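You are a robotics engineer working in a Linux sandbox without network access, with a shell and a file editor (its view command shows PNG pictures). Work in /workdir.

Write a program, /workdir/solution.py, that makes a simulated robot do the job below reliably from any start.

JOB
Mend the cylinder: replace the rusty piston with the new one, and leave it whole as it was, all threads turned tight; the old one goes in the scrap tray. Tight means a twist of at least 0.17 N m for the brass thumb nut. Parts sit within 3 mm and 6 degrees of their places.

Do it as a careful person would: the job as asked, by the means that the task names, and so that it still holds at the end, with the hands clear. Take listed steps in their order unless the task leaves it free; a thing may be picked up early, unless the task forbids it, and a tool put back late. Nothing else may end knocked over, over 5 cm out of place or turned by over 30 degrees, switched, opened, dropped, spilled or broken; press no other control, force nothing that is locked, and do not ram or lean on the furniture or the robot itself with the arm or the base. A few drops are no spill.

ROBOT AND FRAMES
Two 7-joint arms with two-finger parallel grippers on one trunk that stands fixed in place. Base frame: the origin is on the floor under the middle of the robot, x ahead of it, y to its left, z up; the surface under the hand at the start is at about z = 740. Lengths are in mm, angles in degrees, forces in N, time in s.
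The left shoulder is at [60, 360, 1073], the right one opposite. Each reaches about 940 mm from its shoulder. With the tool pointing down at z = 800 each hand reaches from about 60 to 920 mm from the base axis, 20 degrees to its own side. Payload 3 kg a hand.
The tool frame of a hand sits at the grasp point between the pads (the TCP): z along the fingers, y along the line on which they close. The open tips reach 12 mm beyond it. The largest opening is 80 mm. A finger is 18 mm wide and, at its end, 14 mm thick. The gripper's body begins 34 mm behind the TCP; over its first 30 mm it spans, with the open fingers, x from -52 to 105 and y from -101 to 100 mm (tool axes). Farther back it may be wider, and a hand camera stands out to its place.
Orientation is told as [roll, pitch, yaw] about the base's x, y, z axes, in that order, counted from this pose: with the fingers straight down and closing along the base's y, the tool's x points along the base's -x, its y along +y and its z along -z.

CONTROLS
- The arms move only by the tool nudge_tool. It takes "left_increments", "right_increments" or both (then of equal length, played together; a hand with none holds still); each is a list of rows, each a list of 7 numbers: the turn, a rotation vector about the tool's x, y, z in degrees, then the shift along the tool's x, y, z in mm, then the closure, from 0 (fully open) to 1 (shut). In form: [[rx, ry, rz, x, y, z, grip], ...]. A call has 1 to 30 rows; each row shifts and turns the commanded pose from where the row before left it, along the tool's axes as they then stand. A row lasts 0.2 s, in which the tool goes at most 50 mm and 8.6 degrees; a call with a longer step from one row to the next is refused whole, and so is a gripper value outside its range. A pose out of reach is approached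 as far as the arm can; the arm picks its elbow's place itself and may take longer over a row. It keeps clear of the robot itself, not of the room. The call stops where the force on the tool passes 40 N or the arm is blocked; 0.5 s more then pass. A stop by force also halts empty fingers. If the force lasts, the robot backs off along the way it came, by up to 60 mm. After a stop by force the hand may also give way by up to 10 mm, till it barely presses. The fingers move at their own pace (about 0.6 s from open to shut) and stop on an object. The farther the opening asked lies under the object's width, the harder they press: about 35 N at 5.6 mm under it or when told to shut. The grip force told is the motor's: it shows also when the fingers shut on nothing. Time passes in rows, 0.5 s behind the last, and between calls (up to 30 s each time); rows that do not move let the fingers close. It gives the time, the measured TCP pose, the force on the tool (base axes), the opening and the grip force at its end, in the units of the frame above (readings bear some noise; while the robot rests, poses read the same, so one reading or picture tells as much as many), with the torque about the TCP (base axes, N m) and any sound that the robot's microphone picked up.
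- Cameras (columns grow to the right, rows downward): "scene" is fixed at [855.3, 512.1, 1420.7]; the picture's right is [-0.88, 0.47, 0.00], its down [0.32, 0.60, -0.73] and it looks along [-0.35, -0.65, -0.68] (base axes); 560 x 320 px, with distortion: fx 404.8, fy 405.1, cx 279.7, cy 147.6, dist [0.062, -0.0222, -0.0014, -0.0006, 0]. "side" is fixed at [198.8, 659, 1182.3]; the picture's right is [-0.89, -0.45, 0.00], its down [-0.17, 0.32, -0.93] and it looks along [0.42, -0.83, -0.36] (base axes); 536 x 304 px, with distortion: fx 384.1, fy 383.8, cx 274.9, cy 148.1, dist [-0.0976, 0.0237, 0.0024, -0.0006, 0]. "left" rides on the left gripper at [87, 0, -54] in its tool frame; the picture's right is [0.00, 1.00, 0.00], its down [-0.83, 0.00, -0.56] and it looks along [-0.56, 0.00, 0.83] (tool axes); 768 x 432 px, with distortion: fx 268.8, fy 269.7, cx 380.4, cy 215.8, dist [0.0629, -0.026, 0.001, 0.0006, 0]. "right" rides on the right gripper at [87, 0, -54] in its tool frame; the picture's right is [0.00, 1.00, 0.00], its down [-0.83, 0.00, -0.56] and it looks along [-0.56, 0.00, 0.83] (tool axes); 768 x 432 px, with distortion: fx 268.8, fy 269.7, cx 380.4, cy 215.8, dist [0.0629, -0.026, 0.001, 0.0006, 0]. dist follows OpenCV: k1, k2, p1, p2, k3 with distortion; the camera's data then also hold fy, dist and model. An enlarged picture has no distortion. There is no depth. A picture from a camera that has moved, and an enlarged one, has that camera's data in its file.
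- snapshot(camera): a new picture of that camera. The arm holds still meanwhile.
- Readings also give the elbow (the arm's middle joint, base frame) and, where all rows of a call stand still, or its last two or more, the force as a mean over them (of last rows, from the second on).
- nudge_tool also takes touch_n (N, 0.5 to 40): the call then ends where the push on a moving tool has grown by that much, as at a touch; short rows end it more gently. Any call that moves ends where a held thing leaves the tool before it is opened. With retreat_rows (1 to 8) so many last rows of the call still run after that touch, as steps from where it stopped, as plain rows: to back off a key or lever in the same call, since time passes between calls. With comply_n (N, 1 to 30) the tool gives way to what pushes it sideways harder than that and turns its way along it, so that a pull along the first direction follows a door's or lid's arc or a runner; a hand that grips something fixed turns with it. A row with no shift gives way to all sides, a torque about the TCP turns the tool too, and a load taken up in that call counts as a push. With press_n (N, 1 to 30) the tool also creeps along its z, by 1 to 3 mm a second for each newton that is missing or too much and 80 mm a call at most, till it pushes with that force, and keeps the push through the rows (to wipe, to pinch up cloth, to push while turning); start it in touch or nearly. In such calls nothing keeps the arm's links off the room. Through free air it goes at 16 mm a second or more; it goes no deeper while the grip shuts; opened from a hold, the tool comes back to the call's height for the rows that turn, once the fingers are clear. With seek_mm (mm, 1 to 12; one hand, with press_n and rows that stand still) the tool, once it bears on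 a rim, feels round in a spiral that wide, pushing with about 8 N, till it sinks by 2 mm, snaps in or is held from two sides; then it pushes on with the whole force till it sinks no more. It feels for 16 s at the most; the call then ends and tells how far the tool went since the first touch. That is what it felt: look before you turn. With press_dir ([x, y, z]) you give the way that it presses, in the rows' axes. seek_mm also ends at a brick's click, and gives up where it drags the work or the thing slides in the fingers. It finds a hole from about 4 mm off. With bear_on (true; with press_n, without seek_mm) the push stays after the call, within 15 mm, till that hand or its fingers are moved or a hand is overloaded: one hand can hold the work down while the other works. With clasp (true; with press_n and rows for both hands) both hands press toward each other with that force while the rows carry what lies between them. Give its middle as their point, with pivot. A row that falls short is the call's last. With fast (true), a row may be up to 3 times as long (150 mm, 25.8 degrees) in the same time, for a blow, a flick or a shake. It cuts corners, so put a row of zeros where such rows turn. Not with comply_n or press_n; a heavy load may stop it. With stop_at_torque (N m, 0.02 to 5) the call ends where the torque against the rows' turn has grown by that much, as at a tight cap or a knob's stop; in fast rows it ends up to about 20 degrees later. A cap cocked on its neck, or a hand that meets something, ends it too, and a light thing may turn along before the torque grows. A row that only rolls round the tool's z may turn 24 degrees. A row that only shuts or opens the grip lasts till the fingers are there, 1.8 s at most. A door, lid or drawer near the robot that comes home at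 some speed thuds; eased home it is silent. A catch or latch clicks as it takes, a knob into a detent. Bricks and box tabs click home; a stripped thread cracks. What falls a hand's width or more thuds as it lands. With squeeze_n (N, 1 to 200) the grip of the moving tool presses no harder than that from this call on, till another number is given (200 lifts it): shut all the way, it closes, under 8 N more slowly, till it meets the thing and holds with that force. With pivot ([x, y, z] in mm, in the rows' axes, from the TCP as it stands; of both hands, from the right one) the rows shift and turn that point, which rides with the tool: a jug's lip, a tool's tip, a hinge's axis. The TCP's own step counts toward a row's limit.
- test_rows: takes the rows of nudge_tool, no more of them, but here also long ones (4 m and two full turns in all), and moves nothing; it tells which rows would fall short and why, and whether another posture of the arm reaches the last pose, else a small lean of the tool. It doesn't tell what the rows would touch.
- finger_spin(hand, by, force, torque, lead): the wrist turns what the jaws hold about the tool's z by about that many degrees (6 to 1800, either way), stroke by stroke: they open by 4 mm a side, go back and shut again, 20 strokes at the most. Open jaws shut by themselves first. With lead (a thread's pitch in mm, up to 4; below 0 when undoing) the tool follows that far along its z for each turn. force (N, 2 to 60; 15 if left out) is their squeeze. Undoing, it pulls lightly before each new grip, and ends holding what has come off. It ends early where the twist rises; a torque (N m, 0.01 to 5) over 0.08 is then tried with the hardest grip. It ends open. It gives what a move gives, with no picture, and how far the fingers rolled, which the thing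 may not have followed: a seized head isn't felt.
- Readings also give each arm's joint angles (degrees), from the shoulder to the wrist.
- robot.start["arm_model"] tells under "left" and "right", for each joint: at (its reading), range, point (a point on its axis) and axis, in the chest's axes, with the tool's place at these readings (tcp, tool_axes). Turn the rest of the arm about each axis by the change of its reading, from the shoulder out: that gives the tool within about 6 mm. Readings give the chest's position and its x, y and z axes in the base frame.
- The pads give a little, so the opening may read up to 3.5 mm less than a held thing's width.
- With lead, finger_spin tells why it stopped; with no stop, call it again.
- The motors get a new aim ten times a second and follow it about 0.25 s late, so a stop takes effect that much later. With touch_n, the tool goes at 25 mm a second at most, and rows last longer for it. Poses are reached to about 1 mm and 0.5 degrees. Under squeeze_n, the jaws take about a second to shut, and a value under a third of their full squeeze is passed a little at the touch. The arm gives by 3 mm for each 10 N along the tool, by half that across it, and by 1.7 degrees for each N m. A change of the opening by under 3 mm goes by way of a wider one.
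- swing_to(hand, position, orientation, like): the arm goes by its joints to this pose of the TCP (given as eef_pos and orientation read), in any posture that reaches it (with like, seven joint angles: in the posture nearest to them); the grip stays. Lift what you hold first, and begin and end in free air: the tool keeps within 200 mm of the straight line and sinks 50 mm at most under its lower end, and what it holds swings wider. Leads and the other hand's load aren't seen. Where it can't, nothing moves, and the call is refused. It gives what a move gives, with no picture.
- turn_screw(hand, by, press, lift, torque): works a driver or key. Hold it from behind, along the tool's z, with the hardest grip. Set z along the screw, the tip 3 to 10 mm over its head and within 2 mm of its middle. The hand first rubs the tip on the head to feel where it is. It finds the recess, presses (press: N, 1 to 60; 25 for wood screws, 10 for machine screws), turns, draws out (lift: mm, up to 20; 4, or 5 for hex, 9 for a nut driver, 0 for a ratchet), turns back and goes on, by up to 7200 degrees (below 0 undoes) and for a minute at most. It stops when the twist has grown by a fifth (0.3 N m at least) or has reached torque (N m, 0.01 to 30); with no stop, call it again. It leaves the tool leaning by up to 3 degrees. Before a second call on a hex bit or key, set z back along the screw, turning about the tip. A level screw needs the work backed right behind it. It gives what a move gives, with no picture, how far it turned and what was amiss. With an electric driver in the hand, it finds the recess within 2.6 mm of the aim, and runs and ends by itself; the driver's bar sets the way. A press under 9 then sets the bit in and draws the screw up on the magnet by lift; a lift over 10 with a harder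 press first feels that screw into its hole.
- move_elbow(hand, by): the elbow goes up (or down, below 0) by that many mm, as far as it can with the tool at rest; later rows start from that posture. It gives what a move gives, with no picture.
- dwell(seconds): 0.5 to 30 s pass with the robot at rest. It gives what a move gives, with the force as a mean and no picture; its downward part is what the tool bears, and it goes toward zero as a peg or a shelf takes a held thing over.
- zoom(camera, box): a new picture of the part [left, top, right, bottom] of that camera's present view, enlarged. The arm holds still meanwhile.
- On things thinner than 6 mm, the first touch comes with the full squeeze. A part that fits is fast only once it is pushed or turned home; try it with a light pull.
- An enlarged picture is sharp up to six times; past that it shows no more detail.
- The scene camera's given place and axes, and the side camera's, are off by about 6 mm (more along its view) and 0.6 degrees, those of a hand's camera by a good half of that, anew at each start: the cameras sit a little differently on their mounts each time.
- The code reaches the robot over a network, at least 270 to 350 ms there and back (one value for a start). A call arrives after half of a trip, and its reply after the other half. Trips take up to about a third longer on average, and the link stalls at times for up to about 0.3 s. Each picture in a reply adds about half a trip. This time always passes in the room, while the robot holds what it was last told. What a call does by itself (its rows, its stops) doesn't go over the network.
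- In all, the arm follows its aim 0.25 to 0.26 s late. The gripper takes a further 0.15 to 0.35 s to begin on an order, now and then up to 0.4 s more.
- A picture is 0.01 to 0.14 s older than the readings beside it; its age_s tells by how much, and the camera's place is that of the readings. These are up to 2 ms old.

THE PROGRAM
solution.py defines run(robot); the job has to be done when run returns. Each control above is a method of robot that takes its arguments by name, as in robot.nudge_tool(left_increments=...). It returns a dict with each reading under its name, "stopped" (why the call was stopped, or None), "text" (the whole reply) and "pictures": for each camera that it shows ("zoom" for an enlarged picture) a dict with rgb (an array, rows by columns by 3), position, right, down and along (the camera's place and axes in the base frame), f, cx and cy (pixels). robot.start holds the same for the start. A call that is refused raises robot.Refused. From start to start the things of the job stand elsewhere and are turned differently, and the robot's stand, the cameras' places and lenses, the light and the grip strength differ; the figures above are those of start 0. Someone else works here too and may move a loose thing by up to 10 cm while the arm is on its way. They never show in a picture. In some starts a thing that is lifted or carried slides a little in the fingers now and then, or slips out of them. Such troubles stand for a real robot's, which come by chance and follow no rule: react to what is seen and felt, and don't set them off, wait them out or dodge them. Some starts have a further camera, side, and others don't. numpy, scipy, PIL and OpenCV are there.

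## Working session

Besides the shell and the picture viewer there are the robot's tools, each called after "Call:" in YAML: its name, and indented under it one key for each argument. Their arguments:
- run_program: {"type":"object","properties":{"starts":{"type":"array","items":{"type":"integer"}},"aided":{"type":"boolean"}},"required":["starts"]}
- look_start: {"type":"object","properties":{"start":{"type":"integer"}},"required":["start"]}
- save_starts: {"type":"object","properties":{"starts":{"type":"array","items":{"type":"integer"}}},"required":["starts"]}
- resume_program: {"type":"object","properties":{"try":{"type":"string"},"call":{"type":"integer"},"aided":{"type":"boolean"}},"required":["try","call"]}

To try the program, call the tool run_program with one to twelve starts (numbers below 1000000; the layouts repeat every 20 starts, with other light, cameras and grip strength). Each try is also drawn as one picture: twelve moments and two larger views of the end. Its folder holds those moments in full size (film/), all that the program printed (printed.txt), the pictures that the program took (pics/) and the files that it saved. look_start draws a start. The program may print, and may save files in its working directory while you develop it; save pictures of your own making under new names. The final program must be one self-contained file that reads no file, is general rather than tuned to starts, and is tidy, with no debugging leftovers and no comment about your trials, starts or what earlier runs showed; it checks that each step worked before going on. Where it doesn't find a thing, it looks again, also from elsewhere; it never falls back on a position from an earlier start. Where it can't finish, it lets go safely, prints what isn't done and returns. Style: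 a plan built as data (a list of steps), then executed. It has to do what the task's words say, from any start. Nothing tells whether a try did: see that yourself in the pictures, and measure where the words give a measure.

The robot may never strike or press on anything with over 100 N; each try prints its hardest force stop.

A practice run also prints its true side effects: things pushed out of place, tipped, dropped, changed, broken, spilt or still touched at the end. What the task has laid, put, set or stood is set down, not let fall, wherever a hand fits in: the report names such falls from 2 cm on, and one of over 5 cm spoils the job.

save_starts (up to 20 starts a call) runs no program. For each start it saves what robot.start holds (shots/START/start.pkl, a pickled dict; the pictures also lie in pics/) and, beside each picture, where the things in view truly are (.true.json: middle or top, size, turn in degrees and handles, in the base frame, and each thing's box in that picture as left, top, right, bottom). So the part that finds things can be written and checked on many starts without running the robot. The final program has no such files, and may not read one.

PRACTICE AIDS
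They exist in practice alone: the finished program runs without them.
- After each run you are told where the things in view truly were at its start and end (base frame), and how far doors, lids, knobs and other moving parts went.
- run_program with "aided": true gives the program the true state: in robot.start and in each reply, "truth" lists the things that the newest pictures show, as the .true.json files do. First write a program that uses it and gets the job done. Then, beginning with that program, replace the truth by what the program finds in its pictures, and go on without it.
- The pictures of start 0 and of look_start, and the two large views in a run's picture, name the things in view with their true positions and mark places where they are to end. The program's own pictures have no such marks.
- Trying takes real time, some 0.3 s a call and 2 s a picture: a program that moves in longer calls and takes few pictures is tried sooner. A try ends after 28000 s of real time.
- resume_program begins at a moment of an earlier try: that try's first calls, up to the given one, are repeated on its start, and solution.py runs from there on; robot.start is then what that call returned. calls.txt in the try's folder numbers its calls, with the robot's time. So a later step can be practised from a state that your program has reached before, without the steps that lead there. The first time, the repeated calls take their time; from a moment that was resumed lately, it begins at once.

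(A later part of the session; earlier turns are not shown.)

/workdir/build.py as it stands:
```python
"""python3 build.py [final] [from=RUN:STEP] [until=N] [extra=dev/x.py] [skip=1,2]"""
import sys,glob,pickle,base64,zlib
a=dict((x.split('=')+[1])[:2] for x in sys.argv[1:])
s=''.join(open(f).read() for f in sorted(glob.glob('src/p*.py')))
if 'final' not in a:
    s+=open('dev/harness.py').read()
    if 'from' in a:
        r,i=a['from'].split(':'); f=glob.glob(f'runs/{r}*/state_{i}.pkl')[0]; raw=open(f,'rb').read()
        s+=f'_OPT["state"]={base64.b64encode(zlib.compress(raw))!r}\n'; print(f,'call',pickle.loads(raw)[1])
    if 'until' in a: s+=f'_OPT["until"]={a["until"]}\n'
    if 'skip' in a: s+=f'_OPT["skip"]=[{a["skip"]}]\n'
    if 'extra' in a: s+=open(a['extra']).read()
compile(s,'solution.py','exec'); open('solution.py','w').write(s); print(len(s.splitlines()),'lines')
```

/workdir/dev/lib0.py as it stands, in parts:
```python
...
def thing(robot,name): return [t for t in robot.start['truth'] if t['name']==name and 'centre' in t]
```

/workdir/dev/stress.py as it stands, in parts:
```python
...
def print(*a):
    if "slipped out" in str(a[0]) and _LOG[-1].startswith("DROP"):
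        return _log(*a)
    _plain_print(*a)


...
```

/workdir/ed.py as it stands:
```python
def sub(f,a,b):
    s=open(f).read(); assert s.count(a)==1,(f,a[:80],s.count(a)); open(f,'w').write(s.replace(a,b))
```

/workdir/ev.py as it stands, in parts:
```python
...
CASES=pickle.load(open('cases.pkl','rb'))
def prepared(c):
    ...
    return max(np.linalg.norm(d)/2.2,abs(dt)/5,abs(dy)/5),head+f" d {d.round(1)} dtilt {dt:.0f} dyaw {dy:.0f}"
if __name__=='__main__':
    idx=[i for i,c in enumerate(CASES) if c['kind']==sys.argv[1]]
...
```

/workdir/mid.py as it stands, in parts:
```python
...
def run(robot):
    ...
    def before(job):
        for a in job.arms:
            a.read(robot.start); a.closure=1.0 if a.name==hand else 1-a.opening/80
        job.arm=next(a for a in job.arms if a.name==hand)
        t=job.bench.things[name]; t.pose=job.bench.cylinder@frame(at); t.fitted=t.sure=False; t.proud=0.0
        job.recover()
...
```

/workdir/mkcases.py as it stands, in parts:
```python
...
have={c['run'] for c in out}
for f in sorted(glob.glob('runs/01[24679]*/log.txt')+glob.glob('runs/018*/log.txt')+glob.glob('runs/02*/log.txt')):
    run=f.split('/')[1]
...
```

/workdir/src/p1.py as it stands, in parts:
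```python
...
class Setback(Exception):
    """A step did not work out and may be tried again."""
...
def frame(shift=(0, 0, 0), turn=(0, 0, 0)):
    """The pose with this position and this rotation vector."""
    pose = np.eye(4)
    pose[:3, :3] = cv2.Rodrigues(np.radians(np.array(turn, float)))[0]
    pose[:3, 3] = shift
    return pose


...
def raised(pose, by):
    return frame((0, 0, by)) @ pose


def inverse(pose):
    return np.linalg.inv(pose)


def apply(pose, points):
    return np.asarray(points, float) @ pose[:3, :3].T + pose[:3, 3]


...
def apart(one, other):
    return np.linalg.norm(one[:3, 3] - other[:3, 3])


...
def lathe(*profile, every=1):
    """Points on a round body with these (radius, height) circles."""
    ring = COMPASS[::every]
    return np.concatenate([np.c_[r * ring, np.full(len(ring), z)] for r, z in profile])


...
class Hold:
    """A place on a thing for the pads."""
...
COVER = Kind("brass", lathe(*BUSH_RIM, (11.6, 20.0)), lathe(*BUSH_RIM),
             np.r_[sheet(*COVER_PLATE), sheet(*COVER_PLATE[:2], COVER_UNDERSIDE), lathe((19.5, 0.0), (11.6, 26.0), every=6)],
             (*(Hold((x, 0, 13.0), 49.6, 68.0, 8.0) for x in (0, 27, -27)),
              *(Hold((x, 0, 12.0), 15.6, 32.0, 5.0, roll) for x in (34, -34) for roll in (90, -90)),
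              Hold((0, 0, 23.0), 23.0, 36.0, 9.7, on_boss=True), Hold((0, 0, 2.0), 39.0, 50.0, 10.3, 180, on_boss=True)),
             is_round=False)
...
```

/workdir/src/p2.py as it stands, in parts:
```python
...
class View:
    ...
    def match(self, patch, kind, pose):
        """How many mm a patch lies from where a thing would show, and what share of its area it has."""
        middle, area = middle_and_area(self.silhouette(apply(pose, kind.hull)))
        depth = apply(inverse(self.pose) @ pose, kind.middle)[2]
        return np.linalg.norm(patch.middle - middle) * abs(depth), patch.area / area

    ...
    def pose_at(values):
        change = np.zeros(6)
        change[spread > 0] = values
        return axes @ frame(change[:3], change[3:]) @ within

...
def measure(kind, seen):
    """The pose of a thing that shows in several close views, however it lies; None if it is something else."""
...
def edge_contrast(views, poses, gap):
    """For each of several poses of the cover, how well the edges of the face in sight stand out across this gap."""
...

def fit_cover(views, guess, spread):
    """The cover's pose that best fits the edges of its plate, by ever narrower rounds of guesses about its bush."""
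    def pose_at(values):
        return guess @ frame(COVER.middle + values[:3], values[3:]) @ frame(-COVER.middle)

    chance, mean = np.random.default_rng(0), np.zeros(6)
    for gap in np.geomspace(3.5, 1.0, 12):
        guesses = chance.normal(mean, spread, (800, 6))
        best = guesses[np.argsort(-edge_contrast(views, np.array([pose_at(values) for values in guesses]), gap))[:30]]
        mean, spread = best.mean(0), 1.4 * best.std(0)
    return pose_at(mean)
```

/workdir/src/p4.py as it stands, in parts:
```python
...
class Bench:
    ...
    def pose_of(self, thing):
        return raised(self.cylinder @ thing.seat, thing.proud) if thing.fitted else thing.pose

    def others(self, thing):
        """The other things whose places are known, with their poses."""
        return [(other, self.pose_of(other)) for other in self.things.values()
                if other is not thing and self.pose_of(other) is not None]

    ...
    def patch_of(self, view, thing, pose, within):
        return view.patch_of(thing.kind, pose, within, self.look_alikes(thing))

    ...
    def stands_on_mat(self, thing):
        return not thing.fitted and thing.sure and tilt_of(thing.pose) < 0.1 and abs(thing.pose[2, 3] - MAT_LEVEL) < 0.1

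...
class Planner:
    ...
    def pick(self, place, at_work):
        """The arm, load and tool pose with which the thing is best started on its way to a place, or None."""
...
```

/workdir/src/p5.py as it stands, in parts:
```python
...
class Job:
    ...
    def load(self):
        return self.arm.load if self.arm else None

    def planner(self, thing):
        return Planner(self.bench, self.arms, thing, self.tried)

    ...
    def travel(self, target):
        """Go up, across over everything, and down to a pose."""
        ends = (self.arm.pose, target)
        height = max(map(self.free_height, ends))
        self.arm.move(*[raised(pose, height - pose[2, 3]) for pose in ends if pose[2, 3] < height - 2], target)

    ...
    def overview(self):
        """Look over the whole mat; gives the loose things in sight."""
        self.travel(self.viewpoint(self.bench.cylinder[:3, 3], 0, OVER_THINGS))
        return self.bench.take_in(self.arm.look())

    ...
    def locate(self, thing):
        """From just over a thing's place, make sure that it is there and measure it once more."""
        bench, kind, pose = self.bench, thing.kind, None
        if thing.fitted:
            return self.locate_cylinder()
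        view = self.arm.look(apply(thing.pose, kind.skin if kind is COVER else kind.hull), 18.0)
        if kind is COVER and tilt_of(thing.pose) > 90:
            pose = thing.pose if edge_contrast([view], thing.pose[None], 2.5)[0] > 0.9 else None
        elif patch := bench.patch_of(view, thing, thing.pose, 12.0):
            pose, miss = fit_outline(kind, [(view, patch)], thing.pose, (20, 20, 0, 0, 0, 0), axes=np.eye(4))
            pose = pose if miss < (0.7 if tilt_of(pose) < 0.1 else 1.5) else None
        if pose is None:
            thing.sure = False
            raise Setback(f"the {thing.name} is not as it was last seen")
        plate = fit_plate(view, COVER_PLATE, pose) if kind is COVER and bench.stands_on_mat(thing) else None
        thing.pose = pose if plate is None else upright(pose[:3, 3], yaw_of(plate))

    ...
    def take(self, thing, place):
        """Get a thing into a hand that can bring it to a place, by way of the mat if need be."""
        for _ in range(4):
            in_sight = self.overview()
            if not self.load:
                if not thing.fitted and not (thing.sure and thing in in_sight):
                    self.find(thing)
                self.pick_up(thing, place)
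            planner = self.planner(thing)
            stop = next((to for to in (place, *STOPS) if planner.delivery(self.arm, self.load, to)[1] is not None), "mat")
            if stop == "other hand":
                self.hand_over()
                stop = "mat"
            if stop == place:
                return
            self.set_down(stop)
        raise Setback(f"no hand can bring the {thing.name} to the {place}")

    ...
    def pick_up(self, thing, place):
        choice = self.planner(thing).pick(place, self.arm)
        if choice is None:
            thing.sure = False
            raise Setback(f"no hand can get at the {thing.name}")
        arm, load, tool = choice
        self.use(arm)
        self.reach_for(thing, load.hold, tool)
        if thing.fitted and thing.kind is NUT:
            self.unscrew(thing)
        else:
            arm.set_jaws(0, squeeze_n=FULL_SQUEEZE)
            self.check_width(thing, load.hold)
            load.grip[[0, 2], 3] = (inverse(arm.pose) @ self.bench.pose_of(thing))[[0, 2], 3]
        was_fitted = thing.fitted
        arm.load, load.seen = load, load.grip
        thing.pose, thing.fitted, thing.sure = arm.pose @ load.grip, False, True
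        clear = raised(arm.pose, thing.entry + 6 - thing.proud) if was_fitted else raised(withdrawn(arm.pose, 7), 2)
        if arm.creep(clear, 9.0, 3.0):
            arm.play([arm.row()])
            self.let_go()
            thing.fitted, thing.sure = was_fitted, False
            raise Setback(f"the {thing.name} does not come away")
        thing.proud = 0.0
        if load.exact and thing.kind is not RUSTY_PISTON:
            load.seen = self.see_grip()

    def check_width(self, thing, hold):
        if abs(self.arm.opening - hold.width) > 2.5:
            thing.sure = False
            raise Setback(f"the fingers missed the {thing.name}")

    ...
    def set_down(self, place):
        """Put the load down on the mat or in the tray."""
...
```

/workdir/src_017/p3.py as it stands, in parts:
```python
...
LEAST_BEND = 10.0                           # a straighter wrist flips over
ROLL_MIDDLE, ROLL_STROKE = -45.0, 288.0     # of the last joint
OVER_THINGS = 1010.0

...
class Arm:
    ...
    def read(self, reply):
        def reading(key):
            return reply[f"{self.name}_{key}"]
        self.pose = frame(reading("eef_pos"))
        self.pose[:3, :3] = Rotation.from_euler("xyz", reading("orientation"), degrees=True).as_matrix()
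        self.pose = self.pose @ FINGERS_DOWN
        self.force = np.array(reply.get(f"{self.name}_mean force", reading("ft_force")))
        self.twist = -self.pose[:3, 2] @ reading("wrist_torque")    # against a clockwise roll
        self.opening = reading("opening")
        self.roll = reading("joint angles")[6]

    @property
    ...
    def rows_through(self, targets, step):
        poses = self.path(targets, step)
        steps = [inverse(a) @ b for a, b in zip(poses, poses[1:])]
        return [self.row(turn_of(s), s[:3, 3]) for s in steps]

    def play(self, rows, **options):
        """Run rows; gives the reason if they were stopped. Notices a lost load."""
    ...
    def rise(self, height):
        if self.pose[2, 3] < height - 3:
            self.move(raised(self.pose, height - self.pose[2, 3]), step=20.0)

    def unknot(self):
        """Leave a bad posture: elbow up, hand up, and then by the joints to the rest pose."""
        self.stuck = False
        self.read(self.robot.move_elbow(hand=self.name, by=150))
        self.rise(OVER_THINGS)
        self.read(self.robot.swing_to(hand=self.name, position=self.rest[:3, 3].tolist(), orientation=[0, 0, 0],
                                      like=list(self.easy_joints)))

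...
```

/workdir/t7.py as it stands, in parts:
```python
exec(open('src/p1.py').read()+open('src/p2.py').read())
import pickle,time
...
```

```bash
cd /workdir && sed -i 's|else 1-a.opening/80|else max(0,1-a.opening/80)|' mid.py && grep -v "TRUTH\|fit_outline\|fit_plate" runs/020_start115/log.txt | cut -c1-150 | sed 's/ J\[.*//' | sed -n 8,45p; python3 mid.py 017_start102:5:cover 017_start104:5:cover 017_start105:9:first_nut 017_start106:6:rusty_piston 017_start119:5:cover
```

```text
     candidates: rusty piston [520.  20. 839.] 
  #199 t480.4 r n12  p[488.8, 26.5, 958.9] o[-0.1, 0.1, -10.8] F[0.7, 0.4, 0.2] Tz0.02 op10.0
  #200 zoom {'camera': 'right', 'box': [296, 128, 471, 285]}
  #201 t483.1 r n7  p[494.5, 1.0, 959.0] o[-0.1, -0.2, 39.8] F[0.1, -1.1, -0.3] Tz0.0 op10.0
  #202 zoom {'camera': 'right', 'box': [295, 127, 470, 285]}
  #203 t485.9 r n7  p[519.1, -12.0, 958.0] o[0.1, 0.1, 89.8] F[0.1, -0.5, -0.2] Tz0.03 op10.0
  #204 zoom {'camera': 'right', 'box': [295, 130, 470, 287]}
     measure: rust n3 [532.95  45.49 833.97] yaw -119.56 tilt 81.8 axis [-0.49 -0.86  0.14] (8.0s)
     settle: rusty piston fitted False proud 0.0 [532.95  45.49 833.97] yaw -119.56 tilt 81.8 
  #205 t496.7 r n7  p[432.8, -43.1, 1010.3] o[-0.3, 0.0, 40.0] F[0.4, -0.3, 0.1] Tz0.0 op10.0
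  #206 snapshot {'camera': 'right'}
     take_in: first nut [ 440. -131.  752.]; second nut [538. 159. 752.]?; cover [480. 230. 752.]; scrap tray [ 586. -235.  752.]; rusty piston [533. 
     pick: rusty piston -> tray: right [497.79 -16.49 844.27] tyaw 60.4 lean 8.2 hold (0, 0, 72.0) short 0.0 exact False grip turn [ -0. -90.  -0.] (3
  #207 t503.2 r n1  p[432.9, -42.7, 1010.7] o[-0.2, 0.0, 40.2] F[-0.09, -0.06, -0.02] Tz0.03 op33.9
  #208 t505.3 r n6  p[497.6, -16.2, 899.0] o[-0.1, 8.1, 60.2] F[-0.6, -0.4, 0.4] Tz-0.01 op33.9
  #209 zoom {'camera': 'right', 'box': [318, 187, 451, 390]}
  #210 t508.5 r n9 {'touch_n': 6.0} p[496.8, -16.3, 857.7] o[-0.1, 8.2, 60.7] F[-0.3, 0.2, 0.3] Tz0.0 op33.9
  #211 t509.9 r n3 {'touch_n': 6.0} p[498.5, -16.1, 844.1] o[0.5, 8.3, 60.2] F[-0.3, 0.0, -0.4] Tz0.02 op33.9
  #212 t511.4 r n1 {'squeeze_n': 200.0} p[498.4, -16.1, 844.2] o[0.4, 8.2, 60.3] F[-0.29, 0.01, 0.24] Tz0.03 op11.3
  #213 t512.8 r n3 {'touch_n': 9.0} p[498.9, -15.6, 852.8] o[0.4, 8.4, 60.2] F[0.2, -0.6, -1.1] Tz0.01 op11.2
  #214 t517.5 r n19  p[587.1, -261.0, 823.7] o[-0.2, 0.2, 88.2] F[0.3, -0.9, -0.9] Tz-0.03 op11.2
     carry: [ 587.76 -190.21  775.5 ] yaw 88.22 tilt 90.0 
  #215 snapshot {'camera': 'right'}
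  #216 t521.6 r n10 {'touch_n': 4.0} p[584.9, -261.7, 786.2] o[0.1, -0.4, 88.2] F[0.5, -0.6, -0.7] Tz0.01 op11.2
  #217 t524.5 r n20 {'touch_n': 3.0} p[584.8, -262.2, 774.5] o[0.1, -0.5, 88.1] F[0.4, -0.1, 0.1] Tz0.0 op11.2
  #218 t525.9 r n1  p[584.8, -262.2, 774.5] o[0.1, -0.5, 88.1] F[-0.07, -0.08, 0.02] Tz-0.03 op33.9
  #219 t527.3 r n3  p[583.9, -261.6, 829.2] o[0.0, -0.2, 88.4] F[0.0, -0.5, -0.5] Tz-0.01 op33.9
  #220 t531.9 r n18  p[471.4, -141.7, 1009.1] o[-0.1, 0.0, -22.3] F[0.1, 0.7, 0.3] Tz0.03 op33.9
  #221 snapshot {'camera': 'right'}
     candidates: rusty piston  
  #222 t535.6 r n11  p[520.8, -296.9, 1010.9] o[0.0, -0.1, 58.0] F[0.4, 0.4, 0.3] Tz0.05 op33.9
  #223 snapshot {'camera': 'right'}
     candidates: rusty piston [ 588. -223.  769.] 
  #224 t539.5 r n12  p[551.4, -195.8, 909.6] o[-0.4, 0.0, -35.7] F[-0.1, -0.2, 0.8] Tz0.0 op33.9
  #225 zoom {'camera': 'right', 'box': [306, 138, 462, 278]}
  #226 t542.2 r n7  p[542.9, -234.1, 910.4] o[0.2, -0.4, 14.9] F[-0.1, -0.3, 0.4] Tz0.0 op33.9
  #227 zoom {'camera': 'right', 'box': [304, 138, 459, 277]}
  #228 t545.1 r n7  p[568.2, -264.1, 909.5] o[0.3, 0.1, 64.2] F[0.2, 0.1, 0.2] Tz0.0 op33.9
1968 lines
017_start102 call 153 t 371.1
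017_start104 call 135 t 347.5
017_start105 call 471 t 1099.2
017_start106 call 186 t 443.8
017_start119 call 196 t 516.5
```

Call:
resume_program:
  try: "017_start102"
  call: 153
  aided: true

```text
start 102: the program ran to its end; ended at 587 s after 92 calls; force stops 0; side effects: none; picture: runs/021_start102/film.png
truly, at the start (base frame, mm): demonstration cylinder middle [650.0, 0.0, 805.0], turned -123.0 degrees; new piston middle [678.0, 280.0, 799.0], turned -33.0 degrees; cylinder cover middle [650.0, 0.0, 841.0], turned -123.0 degrees; brass thumb nut middle [674.0, 37.0, 855.0], turned -123.0 degrees; brass thumb nut middle [626.0, -37.0, 855.0], turned -123.0 degrees; rusty piston middle [650.0, 0.0, 833.0], turned -123.0 degrees; scrap tray top [713.0, -235.0, 756.0], turned 91.0 degrees; scrap tray middle [713.0, -235.0, 767.0], turned -89.0 degrees; cylinder service board middle [649.0, 14.0, 746.0], turned -89.0 degrees
truly, at the end (base frame, mm): demonstration cylinder middle [650.0, 0.0, 805.0], turned -122.0 degrees; new piston middle [678.0, 280.0, 799.0], turned -33.0 degrees; cylinder cover middle [719.0, 171.0, 765.0], turned 165.0 degrees; brass thumb nut middle [561.0, 150.0, 759.0], turned 4.0 degrees; brass thumb nut middle [586.0, -89.0, 759.0], turned 1.0 degrees; rusty piston middle [650.0, 1.0, 833.0], turned -122.0 degrees; scrap tray top [713.0, -235.0, 756.0], turned 91.0 degrees; cylinder service board middle [649.0, 14.0, 746.0], turned -89.0 degrees; cylinder leaflet middle [954.0, 11.0, 873.0], turned -94.0 degrees
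Setback while trying to take off the cover: the cover slipped out of the fingers.
FINISHED at call 245
```

Call:
resume_program:
  try: "017_start104"
  call: 135
  aided: true

```text
start 104: the program ran to its end; ended at 820 s after 163 calls; force stops 0; side effects: none; picture: runs/022_start104/film.png
truly, at the start (base frame, mm): demonstration cylinder middle [495.0, -128.0, 805.0], turned -100.0 degrees; new piston middle [625.0, -88.0, 799.0], turned -173.0 degrees; cylinder cover middle [495.0, -128.0, 841.0], turned -100.0 degrees; brass thumb nut middle [503.0, -85.0, 855.0], turned -100.0 degrees; brass thumb nut middle [487.0, -171.0, 855.0], turned -100.0 degrees; rusty piston middle [495.0, -128.0, 833.0], turned -100.0 degrees; scrap tray top [547.0, -334.0, 756.0], turned 90.0 degrees; scrap tray middle [547.0, -334.0, 767.0], turned -90.0 degrees; cylinder service board middle [486.0, -84.0, 746.0], turned -90.0 degrees; cylinder leaflet middle [824.0, -83.0, 873.0], turned -75.0 degrees
truly, at the end (base frame, mm): demonstration cylinder middle [496.0, -128.0, 805.0], turned -100.0 degrees; new piston middle [626.0, -88.0, 799.0], turned -173.0 degrees; cylinder cover middle [584.0, -113.0, 771.0], turned -83.0 degrees; brass thumb nut middle [523.0, -29.0, 759.0], turned -7.0 degrees; brass thumb nut middle [438.0, -215.0, 759.0], turned 20.0 degrees; rusty piston middle [496.0, -128.0, 833.0], turned -100.0 degrees; scrap tray top [547.0, -334.0, 756.0], turned 90.0 degrees; cylinder service board middle [486.0, -84.0, 746.0], turned -90.0 degrees; cylinder leaflet middle [824.0, -83.0, 873.0], turned -75.0 degrees; scrap tray middle [547.0, -334.0, 767.0], turned -90.0 degrees
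Setback while trying to take off the cover: no hand can get at the cover.
Setback while trying to take off the cover: the left arm did not get where it was going.
Setback while trying to take off the cover: no hand can get at the cover.
Setback while trying to take off the cover: no hand can get at the cover.
Setback while trying to take off the cover: no hand can get at the cover.
Setback while trying to take off the cover: no hand can get at the cover.
Setback while trying to take off the cover: the left arm did not get where it was going.
Setback while trying to take off the cover: the left arm did not get where it was going.
While stopping: the left arm did not get where it was going
While stopping: the left arm did not get where it was going
Not done from take off the cover
```

Call:
resume_program:
  try: "017_start119"
  call: 196
  aided: true

```text
start 119: the program ran to its end; ended at 590 s after 37 calls; force stops 0; side effects: none; picture: runs/023_start119/film.png
truly, at the start (base frame, mm): demonstration cylinder middle [514.0, -139.0, 805.0], turned -112.0 degrees; new piston middle [753.0, -40.0, 778.0], turned -121.0 degrees; cylinder cover middle [514.0, -139.0, 841.0], turned -112.0 degrees; brass thumb nut middle [531.0, -98.0, 855.0], turned -112.0 degrees; brass thumb nut middle [498.0, -179.0, 855.0], turned -112.0 degrees; rusty piston middle [514.0, -139.0, 833.0], turned -112.0 degrees; scrap tray top [603.0, -332.0, 756.0], turned 92.0 degrees; scrap tray middle [603.0, -332.0, 767.0], turned -88.0 degrees; cylinder service board middle [535.0, -84.0, 746.0], turned -88.0 degrees
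truly, at the end (base frame, mm): demonstration cylinder middle [514.0, -138.0, 805.0], turned -112.0 degrees; new piston middle [753.0, -40.0, 778.0], turned -121.0 degrees; cylinder cover middle [559.0, 109.0, 765.0], turned -105.0 degrees; brass thumb nut middle [619.0, 10.0, 759.0], turned -124.0 degrees; brass thumb nut middle [459.0, 29.0, 759.0], turned -7.0 degrees; rusty piston middle [514.0, -138.0, 833.0], turned -112.0 degrees; scrap tray top [603.0, -332.0, 756.0], turned 92.0 degrees; cylinder service board middle [535.0, -84.0, 746.0], turned -88.0 degrees; cylinder leaflet middle [875.0, -131.0, 873.0], turned -84.0 degrees; scrap tray middle [603.0, -332.0, 767.0], turned -88.0 degrees
FINISHED at call 233
```

```bash
cd /workdir; grep -v "fit_outline\|fit_plate\|zoom\|snapshot" runs/022_start104/log.txt | grep -v "TRUTH \(demo\|scrap\|brass\|rusty\|new\|cylinder [sl]\)" | sed 's/ F\[.*Tz[^ ]*//' | cut -c1-260 | sed -n 1,62p
```

```text
  #136 t340.4 l n1  p[522.2, -1.3, 891.5] o[-0.2, 0.1, -94.6] op10.1 J[60, 22, -22, 119, 13, 41, -65] E[185, 210, 1338]
  #137 t341.4 l n1  p[523.0, -1.0, 909.9] o[-0.2, 0.1, -94.5] op10.1 J[60, 20, -23, 119, 11, 43, -64] E[177, 222, 1344]
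STEP 5 at call 137: take off the cover
  #138 t344.8 l n13  p[397.2, -5.9, 1010.1] o[-0.1, -0.3, 1.9] op10.1 J[72, -5, -25, 133, -3, 51, 51] E[109, 326, 1393]
     TRUTH cylinder cover (584.0, -113.0, 771.0) 14 -83.0
     candidates: cover  
  #140 t348.5 l n11  p[496.4, 120.7, 1010.3] o[-0.3, 0.0, -78.3] op10.1 J[72, -6, -43, 133, -5, 52, -46] E[123, 350, 1392]
     candidates: cover [525. -34. 764.] 
  #142 t353.1 l n12  p[572.7, -25.6, 909.7] o[-0.1, 0.1, -170.3] op10.1 J[62, 30, -27, 106, 17, 49, -144] E[198, 186, 1309]
  #144 t355.6 l n6  p[567.8, -58.3, 910.3] o[0.0, 0.2, 149.9] op10.1 J[57, 31, -20, 102, 13, 49, -179] E[206, 184, 1307]
  #146 t359.1 l n11  p[555.3, 2.8, 909.7] o[-0.1, -0.1, -130.1] op10.1 J[69, 27, -35, 113, 21, 47, -108] E[178, 184, 1323]
     measure: brass n3 [515.28 -31.47 740.16] yaw -10.29 tilt 17.9 axis [0.05 0.3  0.95] (10.1s)
     settle: cover fitted False proud 0.0 [515.28 -31.47 740.16] yaw 169.71 tilt 17.9 
  #148 t372.7 l n11  p[412.8, -35.4, 1010.0] o[0.1, -0.2, -48.0] op10.1 J[98, 1, -50, 127, 1, 52, -1] E[114, 290, 1390]
     take_in: second nut [ 440. -213.  752.]; cover [518. -30. 752.]?; scrap tray [ 545. -332.  752.]; new piston [625. -88. 752.] 
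  #150 t376.0 l n6  p[393.9, -29.2, 1010.5] o[-0.1, 0.0, -0.5] op10.1 J[96, -3, -46, 130, -2, 52, 51] E[116, 312, 1394]
     candidates: cover  
  #152 t379.6 l n11  p[498.2, 92.8, 1011.0] o[-0.3, 0.4, -80.8] op10.1 J[95, -3, -63, 130, -4, 52, -46] E[131, 335, 1391]
     candidates: cover [526. -34. 761.] [ 586. -116.  778.] 
  #154 t385.2 l n17  p[571.0, -59.4, 910.0] o[0.1, 0.0, 149.6] op10.1 J[67, 34, -31, 100, 22, 52, -184] E[195, 161, 1295]
  #156 t387.7 l n6  p[574.7, -26.5, 910.0] o[0.0, 0.1, -169.6] op10.1 J[71, 34, -38, 104, 26, 51, -149] E[182, 158, 1300]
  #158 t394.6 l n28  p[494.0, -72.4, 910.2] o[-0.1, 0.0, 50.0] op10.1 J[106, 54, -72, 109, 58, 65, 60] E[62, 79, 1241]
     measure: brass n3 [518.73 -23.14 744.12] yaw -17.52 tilt 23.2 axis [ 0.17 -0.35  0.92] (10.9s)
     settle: cover fitted False proud 0.0 [518.73 -23.14 744.12] yaw 162.48 tilt 23.2 
     pick: cover -> mat: None (3.8s)
Setback while trying to take off the cover: no hand can get at the cover.
  #160 t412.0 l n7  p[394.1, -22.7, 1009.4] o[0.0, -0.2, -0.6] op10.1 J[139, 35, -97, 129, 40, 62, 19] E[-18, 188, 1339]
     candidates: cover  
  #162 t415.5 l n10  p[495.8, 98.8, 1011.1] o[-0.1, 0.2, -79.8] op10.1 J[133, 11, -103, 131, 14, 53, -59] E[89, 274, 1387]
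     candidates: cover [526. -33. 761.] [ 585. -115.  778.] 
  #164 t421.3 l n17  p[570.3, -57.2, 908.8] o[0.0, 0.1, 149.8] op10.1 J[164, -63, -106, 97, -64, 73, -137] E[363, 368, 1195]
  #166 t423.8 l n6  p[575.7, -25.4, 910.1] o[0.0, -0.5, -169.7] op10.1 J[160, -59, -108, 101, -60, 69, -100] E[353, 381, 1215]
  #168 t430.6 l n28  p[496.9, -68.4, 911.3] o[-0.2, -0.3, 40.8] op10.1 J[164, -51, -109, 109, -56, 63, 119] E[330, 358, 1249]
Setback while trying to take off the cover: the left arm did not get where it was going.
  #169 move_elbow {'hand': 'left', 'by': 150}
  #170 t433.6 l n5  p[497.1, -67.0, 1009.2] o[0.0, 0.0, 40.8] op10.1 J[159, -45, -100, 106, -47, 72, 115] E[308, 368, 1286]
  #171 swing_to {'hand': 'left', 'position': [350.0, 480.0, 1100.0], 'orientation': [0, 0, 0], 'like': [28.3, 11.4, 5.9, 101.4, -1.3, 67.3, 34.6]}
     TRUTH yellow light sensor (444.0, 668.0, 749.0) 0 -15.0
  #172 t443.4 l n15  p[393.5, -23.6, 1009.3] o[0.0, 0.0, 0.1] op10.1 J[1, -4, 47, 131, 3, 51, 47] E[93, 299, 1390]
     candidates: cover  
  #174 t446.9 l n10  p[497.2, 99.3, 1009.5] o[-0.3, 0.1, -80.2] op10.1 J[-2, -3, 33, 131, 2, 52, -51] E[119, 314, 1394]
     candidates: cover [526. -34. 761.] [ 585. -113.  778.] 
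  #176 t452.6 l n17  p[570.2, -59.9, 910.6] o[0.0, 0.3, 149.9] op10.1 J[2, 38, 43, 100, -32, 54, -152] E[304, 292, 1284]
  #178 t455.0 l n6  p[575.8, -25.4, 910.4] o[0.0, -0.1, -170.0] op10.1 J[4, 33, 37, 104, -25, 51, -118] E[285, 295, 1302]
  #180 t461.9 l n28  p[494.1, -74.1, 910.5] o[0.1, -0.1, 50.1] op10.1 J[42, 23, 3, 113, -2, 45, 96] E[202, 223, 1333]
     measure: brass n3 [507.95 -32.14 782.28] tyaw 143.7 lean 56.4 axis [ 0.73 -0.4  -0.55] (11.3s)
     settle: cover fitted False proud 0.0 [507.95 -32.14 782.28] tyaw -36.3 lean 56.4 
  #182 t477.2 l n13  p[411.8, -35.4, 1009.0] o[0.0, -0.1, -48.7] op10.1 J[34, 1, 15, 127, 0, 52, 0] E[120, 296, 1388]
     take_in: first nut [523. -26. 752.]?; second nut [ 440. -213.  752.]; cover [515. -26. 752.]?; scrap tray [ 546. -332.  752.]; new piston [625. -88. 752.] 
  #184 t480.8 l n7  p[391.0, -25.5, 1009.6] o[-0.1, 0.0, -0.2] op10.1 J[34, -3, 16, 131, 1, 51, 48] E[104, 306, 1394]
     candidates: cover  
  #186 t484.4 l n11  p[493.9, 96.6, 1009.7] o[-0.1, -0.1, -80.6] op10.1 J[27, -3, 5, 131, 0, 51, -50] E[119, 324, 1389]
     candidates: cover [523. -29. 761.] [ 585. -116.  778.] 
  #188 t487.5 l n4  p[522.5, 20.6, 911.0] o[-0.1, 0.1, -89.7] op10.1 J[29, 17, 7, 122, -3, 42, -51] E[207, 269, 1351]
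  #190 t492.4 l n18  p[490.4, -68.3, 909.5] o[0.1, -0.4, 49.9] op10.1 J[56, 22, -11, 114, 5, 44, 91] E[180, 209, 1335]
  #192 t499.7 l n30  p[559.1, -56.5, 909.1] o[0.0, 0.0, 173.2] op10.1 J[16, 31, 26, 104, -18, 50, -136] E[267, 262, 1304]
  #193 t501.1 l n3  p[565.5, -54.9, 909.7] o[-0.1, 0.1, 149.5] op10.1 J[12, 33, 30, 102, -21, 51, -158] E[273, 268, 1299]
     measure: brass n3 None (3.6s)
  #195 t510.4 l n22  p[556.8, -91.4, 910.0] o[-0.2, -0.1, -41.7] op10.1 J[40, 31, 2, 98, -1, 50, 1] E[237, 205, 1295]
  #197 t513.0 l n7  p[586.3, -78.1, 910.4] o[-0.2, 0.1, -92.5] op10.1 J[32, 34, 9, 94, -6, 52, -49] E[259, 220, 1289]
  #199 t517.9 l n18  p[560.0, -144.5, 909.9] o[-0.2, 0.0, 48.3] op10.1 J[57, 39, -15, 87, 11, 55, 87] E[220, 151, 1267]
     measure: brass n3 [ 581.59 -112.55  758.6 ] yaw -82.49 tilt 13.5 axis [ 0.23 -0.05  0.97] (11.3s)
```

```bash
cd /workdir && grep "pick:\|settle:\|Setback\|carry:\|STOP\|TRUTH cylinder cover\|squeeze" runs/021_start102/log.txt | sed 's/ F\[.*Tz[^ ]*//; s/ J\[.*\] E\[[^]]*\]//' | cut -c1-200
```

```text
     TRUTH cylinder cover (711.0, -92.0, 768.0) 170 -152.0
     settle: cover fitted False proud 0.0 [712.95 -92.93 781.04] tyaw 27.4 lean 9.9 
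     settle: cover fitted False proud 0.0 [713.   -92.71 781.09] tyaw 27.4 lean 9.9 
     pick: cover -> mat: right [714.23 -93.46 789.26] tyaw 117.4 lean 9.9 hold (0, 0, 2.0) short 10.3 exact False grip turn [ 127.28 -127.28   -0.  ] (5.6s)
  #183 t439.1 r n1 {'squeeze_n': 200.0} p[713.5, -93.0, 789.0] o[5.2, -8.3, 117.1] op37.8
  #185 t444.8 r n12  p[607.1, -149.0, 837.6] o[5.0, -8.2, 117.1] op0.0 STOP stopped in row 10 (right hand): the held thing left the tool
Setback while trying to take off the cover: the cover slipped out of the fingers.
     TRUTH cylinder cover (611.0, -139.0, 767.0) 172 -135.0
     settle: cover fitted False proud 0.0 [ 609.46 -140.6   780.84] tyaw 44.5 lean 7.7 
     settle: cover fitted False proud 0.0 [ 609.54 -139.95  780.3 ] tyaw 44.5 lean 7.8 
     pick: cover -> mat: right [ 591.33 -157.64  771.78] tyaw 44.6 lean 3.0 hold (27, 0, 13.0) short 8.0 exact False grip turn [  0. 175.   0.] (7.4s)
  #215 t514.1 r n1 {'squeeze_n': 200.0} p[591.5, -157.5, 772.3] o[1.4, -2.5, 44.6] op49.7
  #225 t542.6 l n1 {'squeeze_n': 200.0} p[613.7, -160.1, 1048.9] o[-92.7, -0.3, -4.7] op49.9
     carry: [720. 170. 752.] yaw 165.00 tilt 0.0 
  #233 t567.2 l n20 {'touch_n': 3.0} p[745.3, 163.3, 771.3] o[0.2, 0.3, -15.2] op49.9 STOP stopped in row 12 (left hand): TOUCH
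     TRUTH cylinder cover (719.0, 171.0, 765.0) 0 165.0
     settle: cover fitted False proud 0.0 [718.45 170.87 752.  ] yaw 164.88 tilt 0.0 
```

```bash
cd /workdir && grep -v "fit_outline\|fit_plate\|zoom\|snapshot\|candidates" runs/022_start104/log.txt | grep -v "TRUTH" | sed 's/ F\[.*Tz[^ ]*//; s/ op[0-9.]*//; s/ E\[[^]]*\]//' | cut -c1-200 | tail -32; python3 - <<'E'
import re,glob,numpy as np
rows=[]
for f in glob.glob('/workdir/runs/01[567]*/log.txt'):
    prev=None
    for l in open(f):
        m=re.match(r'\s+#\d+ t\S+ (\w) .* p\[(.*?)\].* J\[(.*?)\]',l)
        if m: prev=(m[1],np.array(m[2].split(','),float),np.array(m[3].split(','),float))
        if 'snapshot' in l and prev and prev[1][2]>1000:
            s=1 if prev[0]=='l' else -1; rows.append([s*prev[2][0],prev[2][1],s*prev[2][2]])
rows=np.array(rows); print(len(rows)); print(np.percentile(rows,[0,1,5,50,95,99,100],axis=0).T)
E
```

```text
  #268 t732.1 l n18  p[560.2, -146.1, 909.8] o[-0.2, -0.1, 48.4] J[83, 53, -52, 84, 44, 65, 72]
     measure: brass n3 [ 581.45 -112.39  758.76] yaw -82.59 tilt 13.9 axis [ 0.24 -0.05  0.97] (11.8s)
     settle: cover fitted False proud 0.0 [ 581.45 -112.39  758.76] yaw 97.41 tilt 13.9 
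     pick: cover -> mat: None (3.9s)
Setback while trying to take off the cover: no hand can get at the cover.
  #270 t750.5 l n7  p[456.9, -108.3, 1010.3] o[-0.1, 0.4, -2.5] J[102, 26, -59, 107, 26, 61, 30]
  #272 t754.1 l n11  p[563.8, 11.3, 1010.8] o[0.1, 0.1, -82.3] J[79, 21, -49, 108, 18, 59, -60]
  #274 t757.6 l n6  p[559.8, -89.1, 908.5] o[0.0, -0.1, -41.6] J[79, 41, -44, 97, 34, 56, -19]
  #276 t760.3 l n7  p[587.1, -76.7, 910.7] o[0.2, 0.2, -92.3] J[69, 39, -35, 94, 26, 55, -68]
  #278 t765.1 l n18  p[561.3, -142.6, 911.6] o[-0.1, 0.1, 48.4] J[85, 54, -55, 84, 47, 66, 70]
     measure: brass n3 [ 581.5  -112.27  758.55] yaw 97.71 tilt 13.5 axis [ 0.23 -0.05  0.97] (12.2s)
     settle: cover fitted False proud 0.0 [ 581.5  -112.27  758.55] yaw 97.71 tilt 13.5 
  #280 t781.3 l n13  p[412.7, -35.1, 1010.8] o[-0.3, 0.0, -48.6] J[115, 2, -68, 127, 3, 52, -3]
     take_in: first nut [523. -26. 752.]?; second nut [ 440. -213.  752.]; cover [515. -26. 752.]?; scrap tray [ 545. -331.  752.]; new piston [625. -88. 752.] 
  #282 t784.5 l n7  p[390.2, -27.3, 1009.6] o[0.2, -0.3, -0.2] J[116, -6, -65, 131, -7, 52, 54]
  #284 t788.1 l n11  p[494.3, 96.0, 1010.1] o[-0.4, -0.1, -80.4] J[118, -25, -83, 130, -29, 58, -28]
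  #286 t790.8 l n4  p[522.2, 20.5, 909.8] o[0.0, 0.1, -90.3] J[156, -36, -116, 119, -42, 52, -26]
  #288 t795.7 l n18  p[492.5, -62.2, 909.2] o[-0.1, -0.1, 42.0] J[164, -48, -111, 112, -53, 60, 119]
  #290 t803.7 l n30  p[561.0, -55.4, 909.5] o[0.2, -0.2, 165.8] J[161, -73, -97, 98, -74, 81, -118]
  #291 t805.7 l n2  p[565.6, -54.0, 909.9] o[0.2, -0.1, 150.1] J[161, -74, -97, 98, -74, 81, -134]
     measure: brass n3 None (2.6s)
  #293 t813.2 l n21  p[561.9, -77.6, 910.8] o[0.2, -0.5, -81.9] J[164, -84, -89, 95, -85, 90, -4]
Setback while trying to take off the cover: the left arm did not get where it was going.
  #294 move_elbow {'hand': 'left', 'by': 150}
  #295 t815.9 l n5  p[563.1, -76.6, 951.4] o[0.1, -0.6, -81.5] J[164, -78, -89, 94, -78, 90, -4]
Setback while trying to take off the cover: the left arm did not get where it was going.
  #296 move_elbow {'hand': 'left', 'by': 150}
  #297 t818.4 l n3  p[563.1, -75.9, 990.5] o[0.1, -0.5, -81.5] J[164, -68, -93, 92, -68, 86, -6]
While stopping: the left arm did not get where it was going
  #298 t819.4 l n20  p[564.5, -74.8, 1004.3] o[0.4, -0.7, -81.1] J[164, -67, -92, 92, -67, 87, -6]
While stopping: the left arm did not get where it was going
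Not done from take off the cover
1051
[[ -96.   -71.5  -48.     8.    90.   141.   162. ]
 [ -79.   -56.5  -35.    -1.    34.    51.    62. ]
 [-143.  -133.5  -97.   -14.    48.    94.   124. ]]
```

```bash
cd /workdir && python3 - <<'E'
import re,glob,numpy as np
for f in sorted(glob.glob('/workdir/runs/01[567]*/log.txt')):
    J={'l':[],'r':[]}; T=open(f).read()
    for l in T.split('\n'):
        m=re.match(r'\s+#(\d+) t\S+ (\w) .* p\[(.*?)\].* J\[(.*?)\] E\[(.*?)\]',l)
        if m: J[m[2]].append([int(m[1]),*np.array(m[4].split(','),float),float(m[5].split(',')[2])])
    o=f.split('/')[-2]+f" stuck {T.count('did not get where')} "
    for h,v in J.items():
        v=np.array(v); o+=f"| {h} J1 {v[:,1].min():.0f}..{v[:,1].max():.0f} J3 {v[:,3].min():.0f}..{v[:,3].max():.0f} n>120 {(abs(v[:,1])>120).sum()} Ez {v[:,8].min():.0f} "
    if any(abs(np.array(v)[:,1]).max()>110 for v in J.values()) or 'did not get' in T: print(o)
E
python3 - <<'E'
import pickle
s=pickle.load(open('/workdir/shots/0/start.pkl','rb')); print(s['arm_model']['left']['range'])
E
```

```text
017_start100 stuck 0 | l J1 -18..74 J3 -43..48 n>120 0 Ez 1210 | r J1 -142..46 J3 -45..136 n>120 1 Ez 1132 
017_start101 stuck 0 | l J1 -144..36 J3 -11..135 n>120 1 Ez 1112 | r J1 -10..59 J3 -35..25 n>120 0 Ez 1233 
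017_start103 stuck 0 | l J1 -143..49 J3 -22..135 n>120 3 Ez 1141 | r J1 -44..38 J3 -12..70 n>120 0 Ez 1178 
017_start105 stuck 0 | l J1 -3..85 J3 -49..22 n>120 0 Ez 1196 | r J1 -143..32 J3 -12..156 n>120 8 Ez 1158 
017_start106 stuck 0 | l J1 -35..164 J3 -139..42 n>120 65 Ez 1138 | r J1 10..58 J3 -34..14 n>120 0 Ez 1191 
017_start107 stuck 0 | l J1 -140..35 J3 -14..163 n>120 7 Ez 1141 | r J1 -32..51 J3 -30..57 n>120 0 Ez 1199 
017_start109 stuck 0 | l J1 -9..78 J3 -35..47 n>120 0 Ez 1156 | r J1 -116..28 J3 -14..154 n>120 0 Ez 1165 
017_start113 stuck 0 | l J1 -109..47 J3 -26..142 n>120 0 Ez 1087 | r J1 -134..45 J3 -16..135 n>120 11 Ez 1232 
017_start115 stuck 0 | l J1 -10..148 J3 -148..49 n>120 1 Ez 1264 | r J1 -21..83 J3 -45..45 n>120 0 Ez 1188 
017_start119 stuck 0 | l J1 8..118 J3 -84..19 n>120 0 Ez 1160 | r J1 -143..30 J3 -18..142 n>120 1 Ez 1224 
[[-164.0, 164.0], [-99.0, 99.0], [-164.0, 164.0], [6.0, 174.0], [-164.0, 164.0], [-33.0, 179.0], [-209.0, 119.0]]
```

```bash
cd /workdir && sed -i "s|glob.glob('runs/018\*/log.txt')+glob.glob('runs/02\*/log.txt')|glob.glob('runs/02[4-9]*/log.txt')|" mkcases.py && cat > t31.py <<'E'
from ev import *
def go(i):
    c=CASES[i]; kind,t,vs,_=prepared(c)
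    seen=[(v,v.patch_of(COVER,frame(c['point']-COVER.middle),20.0)) for v in vs]; seen=[s for s in seen if s[1]]
    if len(seen)<2: return None
    p=measure(COVER,seen)
    return None if p is None else (c['kind'],round(edge_contrast([v for v,_ in seen],p[None],1.5)[0]/len(seen),2),i,apply(inverse(c['cyl']),t['centre']).round().tolist())
if __name__=='__main__':
    near=lambda c:np.hypot(*apply(inverse(c['cyl']),c['truth']['centre'])[:2])<125
    idx=[i for i,c in enumerate(CASES) if c['kind']=='NUT' and near(c)][::2][:20]+[i for i,c in enumerate(CASES) if c['kind']=='COVER' and (c['truth']['tilt']>20 or near(c))]
    with mp.get_context('fork').Pool(2) as p: r=[x for x in p.map(go,idx,1) if x]
    for x in sorted(r): print(x)
E
export OMP_NUM_THREADS=1 OPENBLAS_NUM_THREADS=1; time python3 t31.py
```

```text
('COVER', np.float32(1.2), 172, [-74.0, -1.0, 58.0])
('COVER', np.float32(1.2), 173, [-74.0, -1.0, 58.0])
('COVER', np.float32(1.6), 199, [1.0, -0.0, 89.0])
('COVER', np.float32(1.67), 179, [0.0, 1.0, 89.0])
('COVER', np.float32(1.69), 165, [0.0, 0.0, 89.0])
('COVER', np.float32(1.71), 178, [0.0, 1.0, 89.0])
('COVER', np.float32(1.71), 230, [0.0, -1.0, 89.0])
('COVER', np.float32(1.74), 150, [87.0, -76.0, 21.0])
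('COVER', np.float32(1.75), 149, [87.0, -76.0, 21.0])
('COVER', np.float32(1.81), 64, [-7.0, 113.0, 17.0])
('COVER', np.float32(1.85), 143, [51.0, -94.0, 19.0])
('COVER', np.float32(1.94), 238, [-112.0, -90.0, 19.0])
('COVER', np.float32(1.95), 239, [-112.0, -90.0, 19.0])
('NUT', np.float32(0.52), 25, [-109.0, 49.0, 13.0])
('NUT', np.float32(0.58), 42, [66.0, -36.0, 23.0])
real	1m18.216s
user	2m23.478s
sys	0m1.788s
```

```bash
cd /workdir && cat > e_.py <<'E'
from ed import sub
sub('src/p2.py','''def fit_cover(views, guess, spread):
    """The cover's pose that best fits the edges of its plate, by ever narrower rounds of guesses about its bush."""
''','''def cover_shows(views, pose, gap):
    return edge_contrast(views, pose[None], gap)[0] > 0.9 * len(views)


def fit_cover(views, guess, spread):
    """The pose that best fits the edges of the cover's plate, by ever narrower rounds of guesses; None if none does."""
''')
sub('src/p2.py','''    return pose_at(mean)
''','''    return pose_at(mean) if cover_shows(views, pose_at(mean), 1.5) else None
''')
sub('src/p5.py','''thing.pose if edge_contrast([view], thing.pose[None], 2.5)[0] > 0.9 else None''','''thing.pose if cover_shows([view], thing.pose, 2.5) else None''')
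sub('src/p1.py','Hold((0, 0, 2.0), 39.0, 50.0','Hold((0, 0, 2.0), 38.0, 50.0')
sub('src/p1.py','lathe((19.5, 0.0), (11.6, 26.0), every=6)','lathe((19.0, 0.0), (11.6, 26.0), every=6)')
sub('src/p3.py','''        self.roll = reading("joint angles")[6]
''','''        self.swivel, *_, self.roll = reading("joint angles")
''')
sub('src/p3.py','''        """Leave a bad posture: elbow up, hand up, and then by the joints to the rest pose."""
        self.stuck = False
        self.read(self.robot.move_elbow(hand=self.name, by=150))
        self.rise(OVER_THINGS)
''','''        """Leave a bad posture: elbow and hand up, toward the rest pose as far as that goes, and the rest by the joints."""
        self.stuck = False
        for _ in range(3):
            if self.pose[2, 3] < OVER_THINGS - 15:
                self.read(self.robot.move_elbow(hand=self.name, by=150))
                self.play(self.rows_through([raised(self.pose, OVER_THINGS - self.pose[2, 3])], 20.0))
        self.rise(OVER_THINGS - 15)
        self.play(self.rows_through([self.rest], 35.0))
''')
sub('src/p3.py','''ROLL_MIDDLE, ROLL_STROKE = -45.0, 288.0     # of the last joint
''','''MOST_SWIVEL = 125.0                         # of the first joint, which wanders while the upper arm is upright
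ROLL_MIDDLE, ROLL_STROKE = -45.0, 288.0     # of the last joint
''')
sub('src/p5.py','''        ends = (self.arm.pose, target)
''','''        if not self.load and abs(self.arm.swivel) > MOST_SWIVEL:
            self.arm.unknot()
        ends = (self.arm.pose, target)
''')
sub('src/p5.py','''        for _ in range(4):
            in_sight = self.overview()
''','''        if self.load and self.load.thing is not thing:
            self.set_down("mat")
        for _ in range(4):
            in_sight = self.overview()
''')
sub('src/p5.py','''        if choice is None:
            thing.sure = False
            raise Setback(f"no hand can get at the {thing.name}")
''','''        if choice is None:
            self.make_room(thing)
            thing.sure = False
            raise Setback(f"no hand can get at the {thing.name}")
''')
sub('src/p5.py','''    def check_width(self, thing, hold):''','''    def make_room(self, thing):
        """Move the nearest part that stands beside a thing to a roomier place."""
        bench, pose = self.bench, self.bench.pose_of(thing)
        for other, _ in sorted(bench.others(thing), key=lambda pair: apart(pair[1], pose)):
            if (other is not bench.tray and bench.stands_on_mat(other) and apart(other.pose, pose) < 110
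                    and self.planner(other).pick("mat", self.arm)):
                self.pick_up(other, "mat")
                return self.set_down("mat")

    def check_width(self, thing, hold):''')
E
python3 e_.py; python3 mid.py 017_start104:5:cover 017_start105:9:first_nut 017_start106:6:rusty_piston
```

```text
1991 lines
017_start104 call 135 t 347.5
017_start105 call 471 t 1099.2
017_start106 call 186 t 443.8
```

Call:
resume_program:
  try: "017_start104"
  call: 135
  aided: true

```text
start 104: the program ran to its end; ended at 553 s after 89 calls; force stops 0; side effects: none; picture: runs/024_start104/film.png
truly, at the start (base frame, mm): demonstration cylinder middle [495.0, -128.0, 805.0], turned -100.0 degrees; new piston middle [625.0, -88.0, 799.0], turned -173.0 degrees; cylinder cover middle [495.0, -128.0, 841.0], turned -100.0 degrees; brass thumb nut middle [503.0, -85.0, 855.0], turned -100.0 degrees; brass thumb nut middle [487.0, -171.0, 855.0], turned -100.0 degrees; rusty piston middle [495.0, -128.0, 833.0], turned -100.0 degrees; scrap tray top [547.0, -334.0, 756.0], turned 90.0 degrees; scrap tray middle [547.0, -334.0, 767.0], turned -90.0 degrees; cylinder service board middle [486.0, -84.0, 746.0], turned -90.0 degrees; cylinder leaflet middle [824.0, -83.0, 873.0], turned -75.0 degrees
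truly, at the end (base frame, mm): demonstration cylinder middle [496.0, -128.0, 805.0], turned -100.0 degrees; new piston middle [520.0, 49.0, 799.0], turned -173.0 degrees; cylinder cover middle [402.0, -289.0, 765.0], turned -76.0 degrees; brass thumb nut middle [523.0, -29.0, 759.0], turned -7.0 degrees; brass thumb nut middle [438.0, -215.0, 759.0], turned 20.0 degrees; rusty piston middle [496.0, -128.0, 833.0], turned -100.0 degrees; scrap tray top [547.0, -334.0, 756.0], turned 90.0 degrees; scrap tray middle [547.0, -334.0, 767.0], turned -90.0 degrees; cylinder service board middle [486.0, -84.0, 746.0], turned -90.0 degrees; cylinder leaflet middle [824.0, -83.0, 873.0], turned -75.0 degrees
Setback while trying to take off the cover: no hand can get at the cover.
FINISHED at call 224
```

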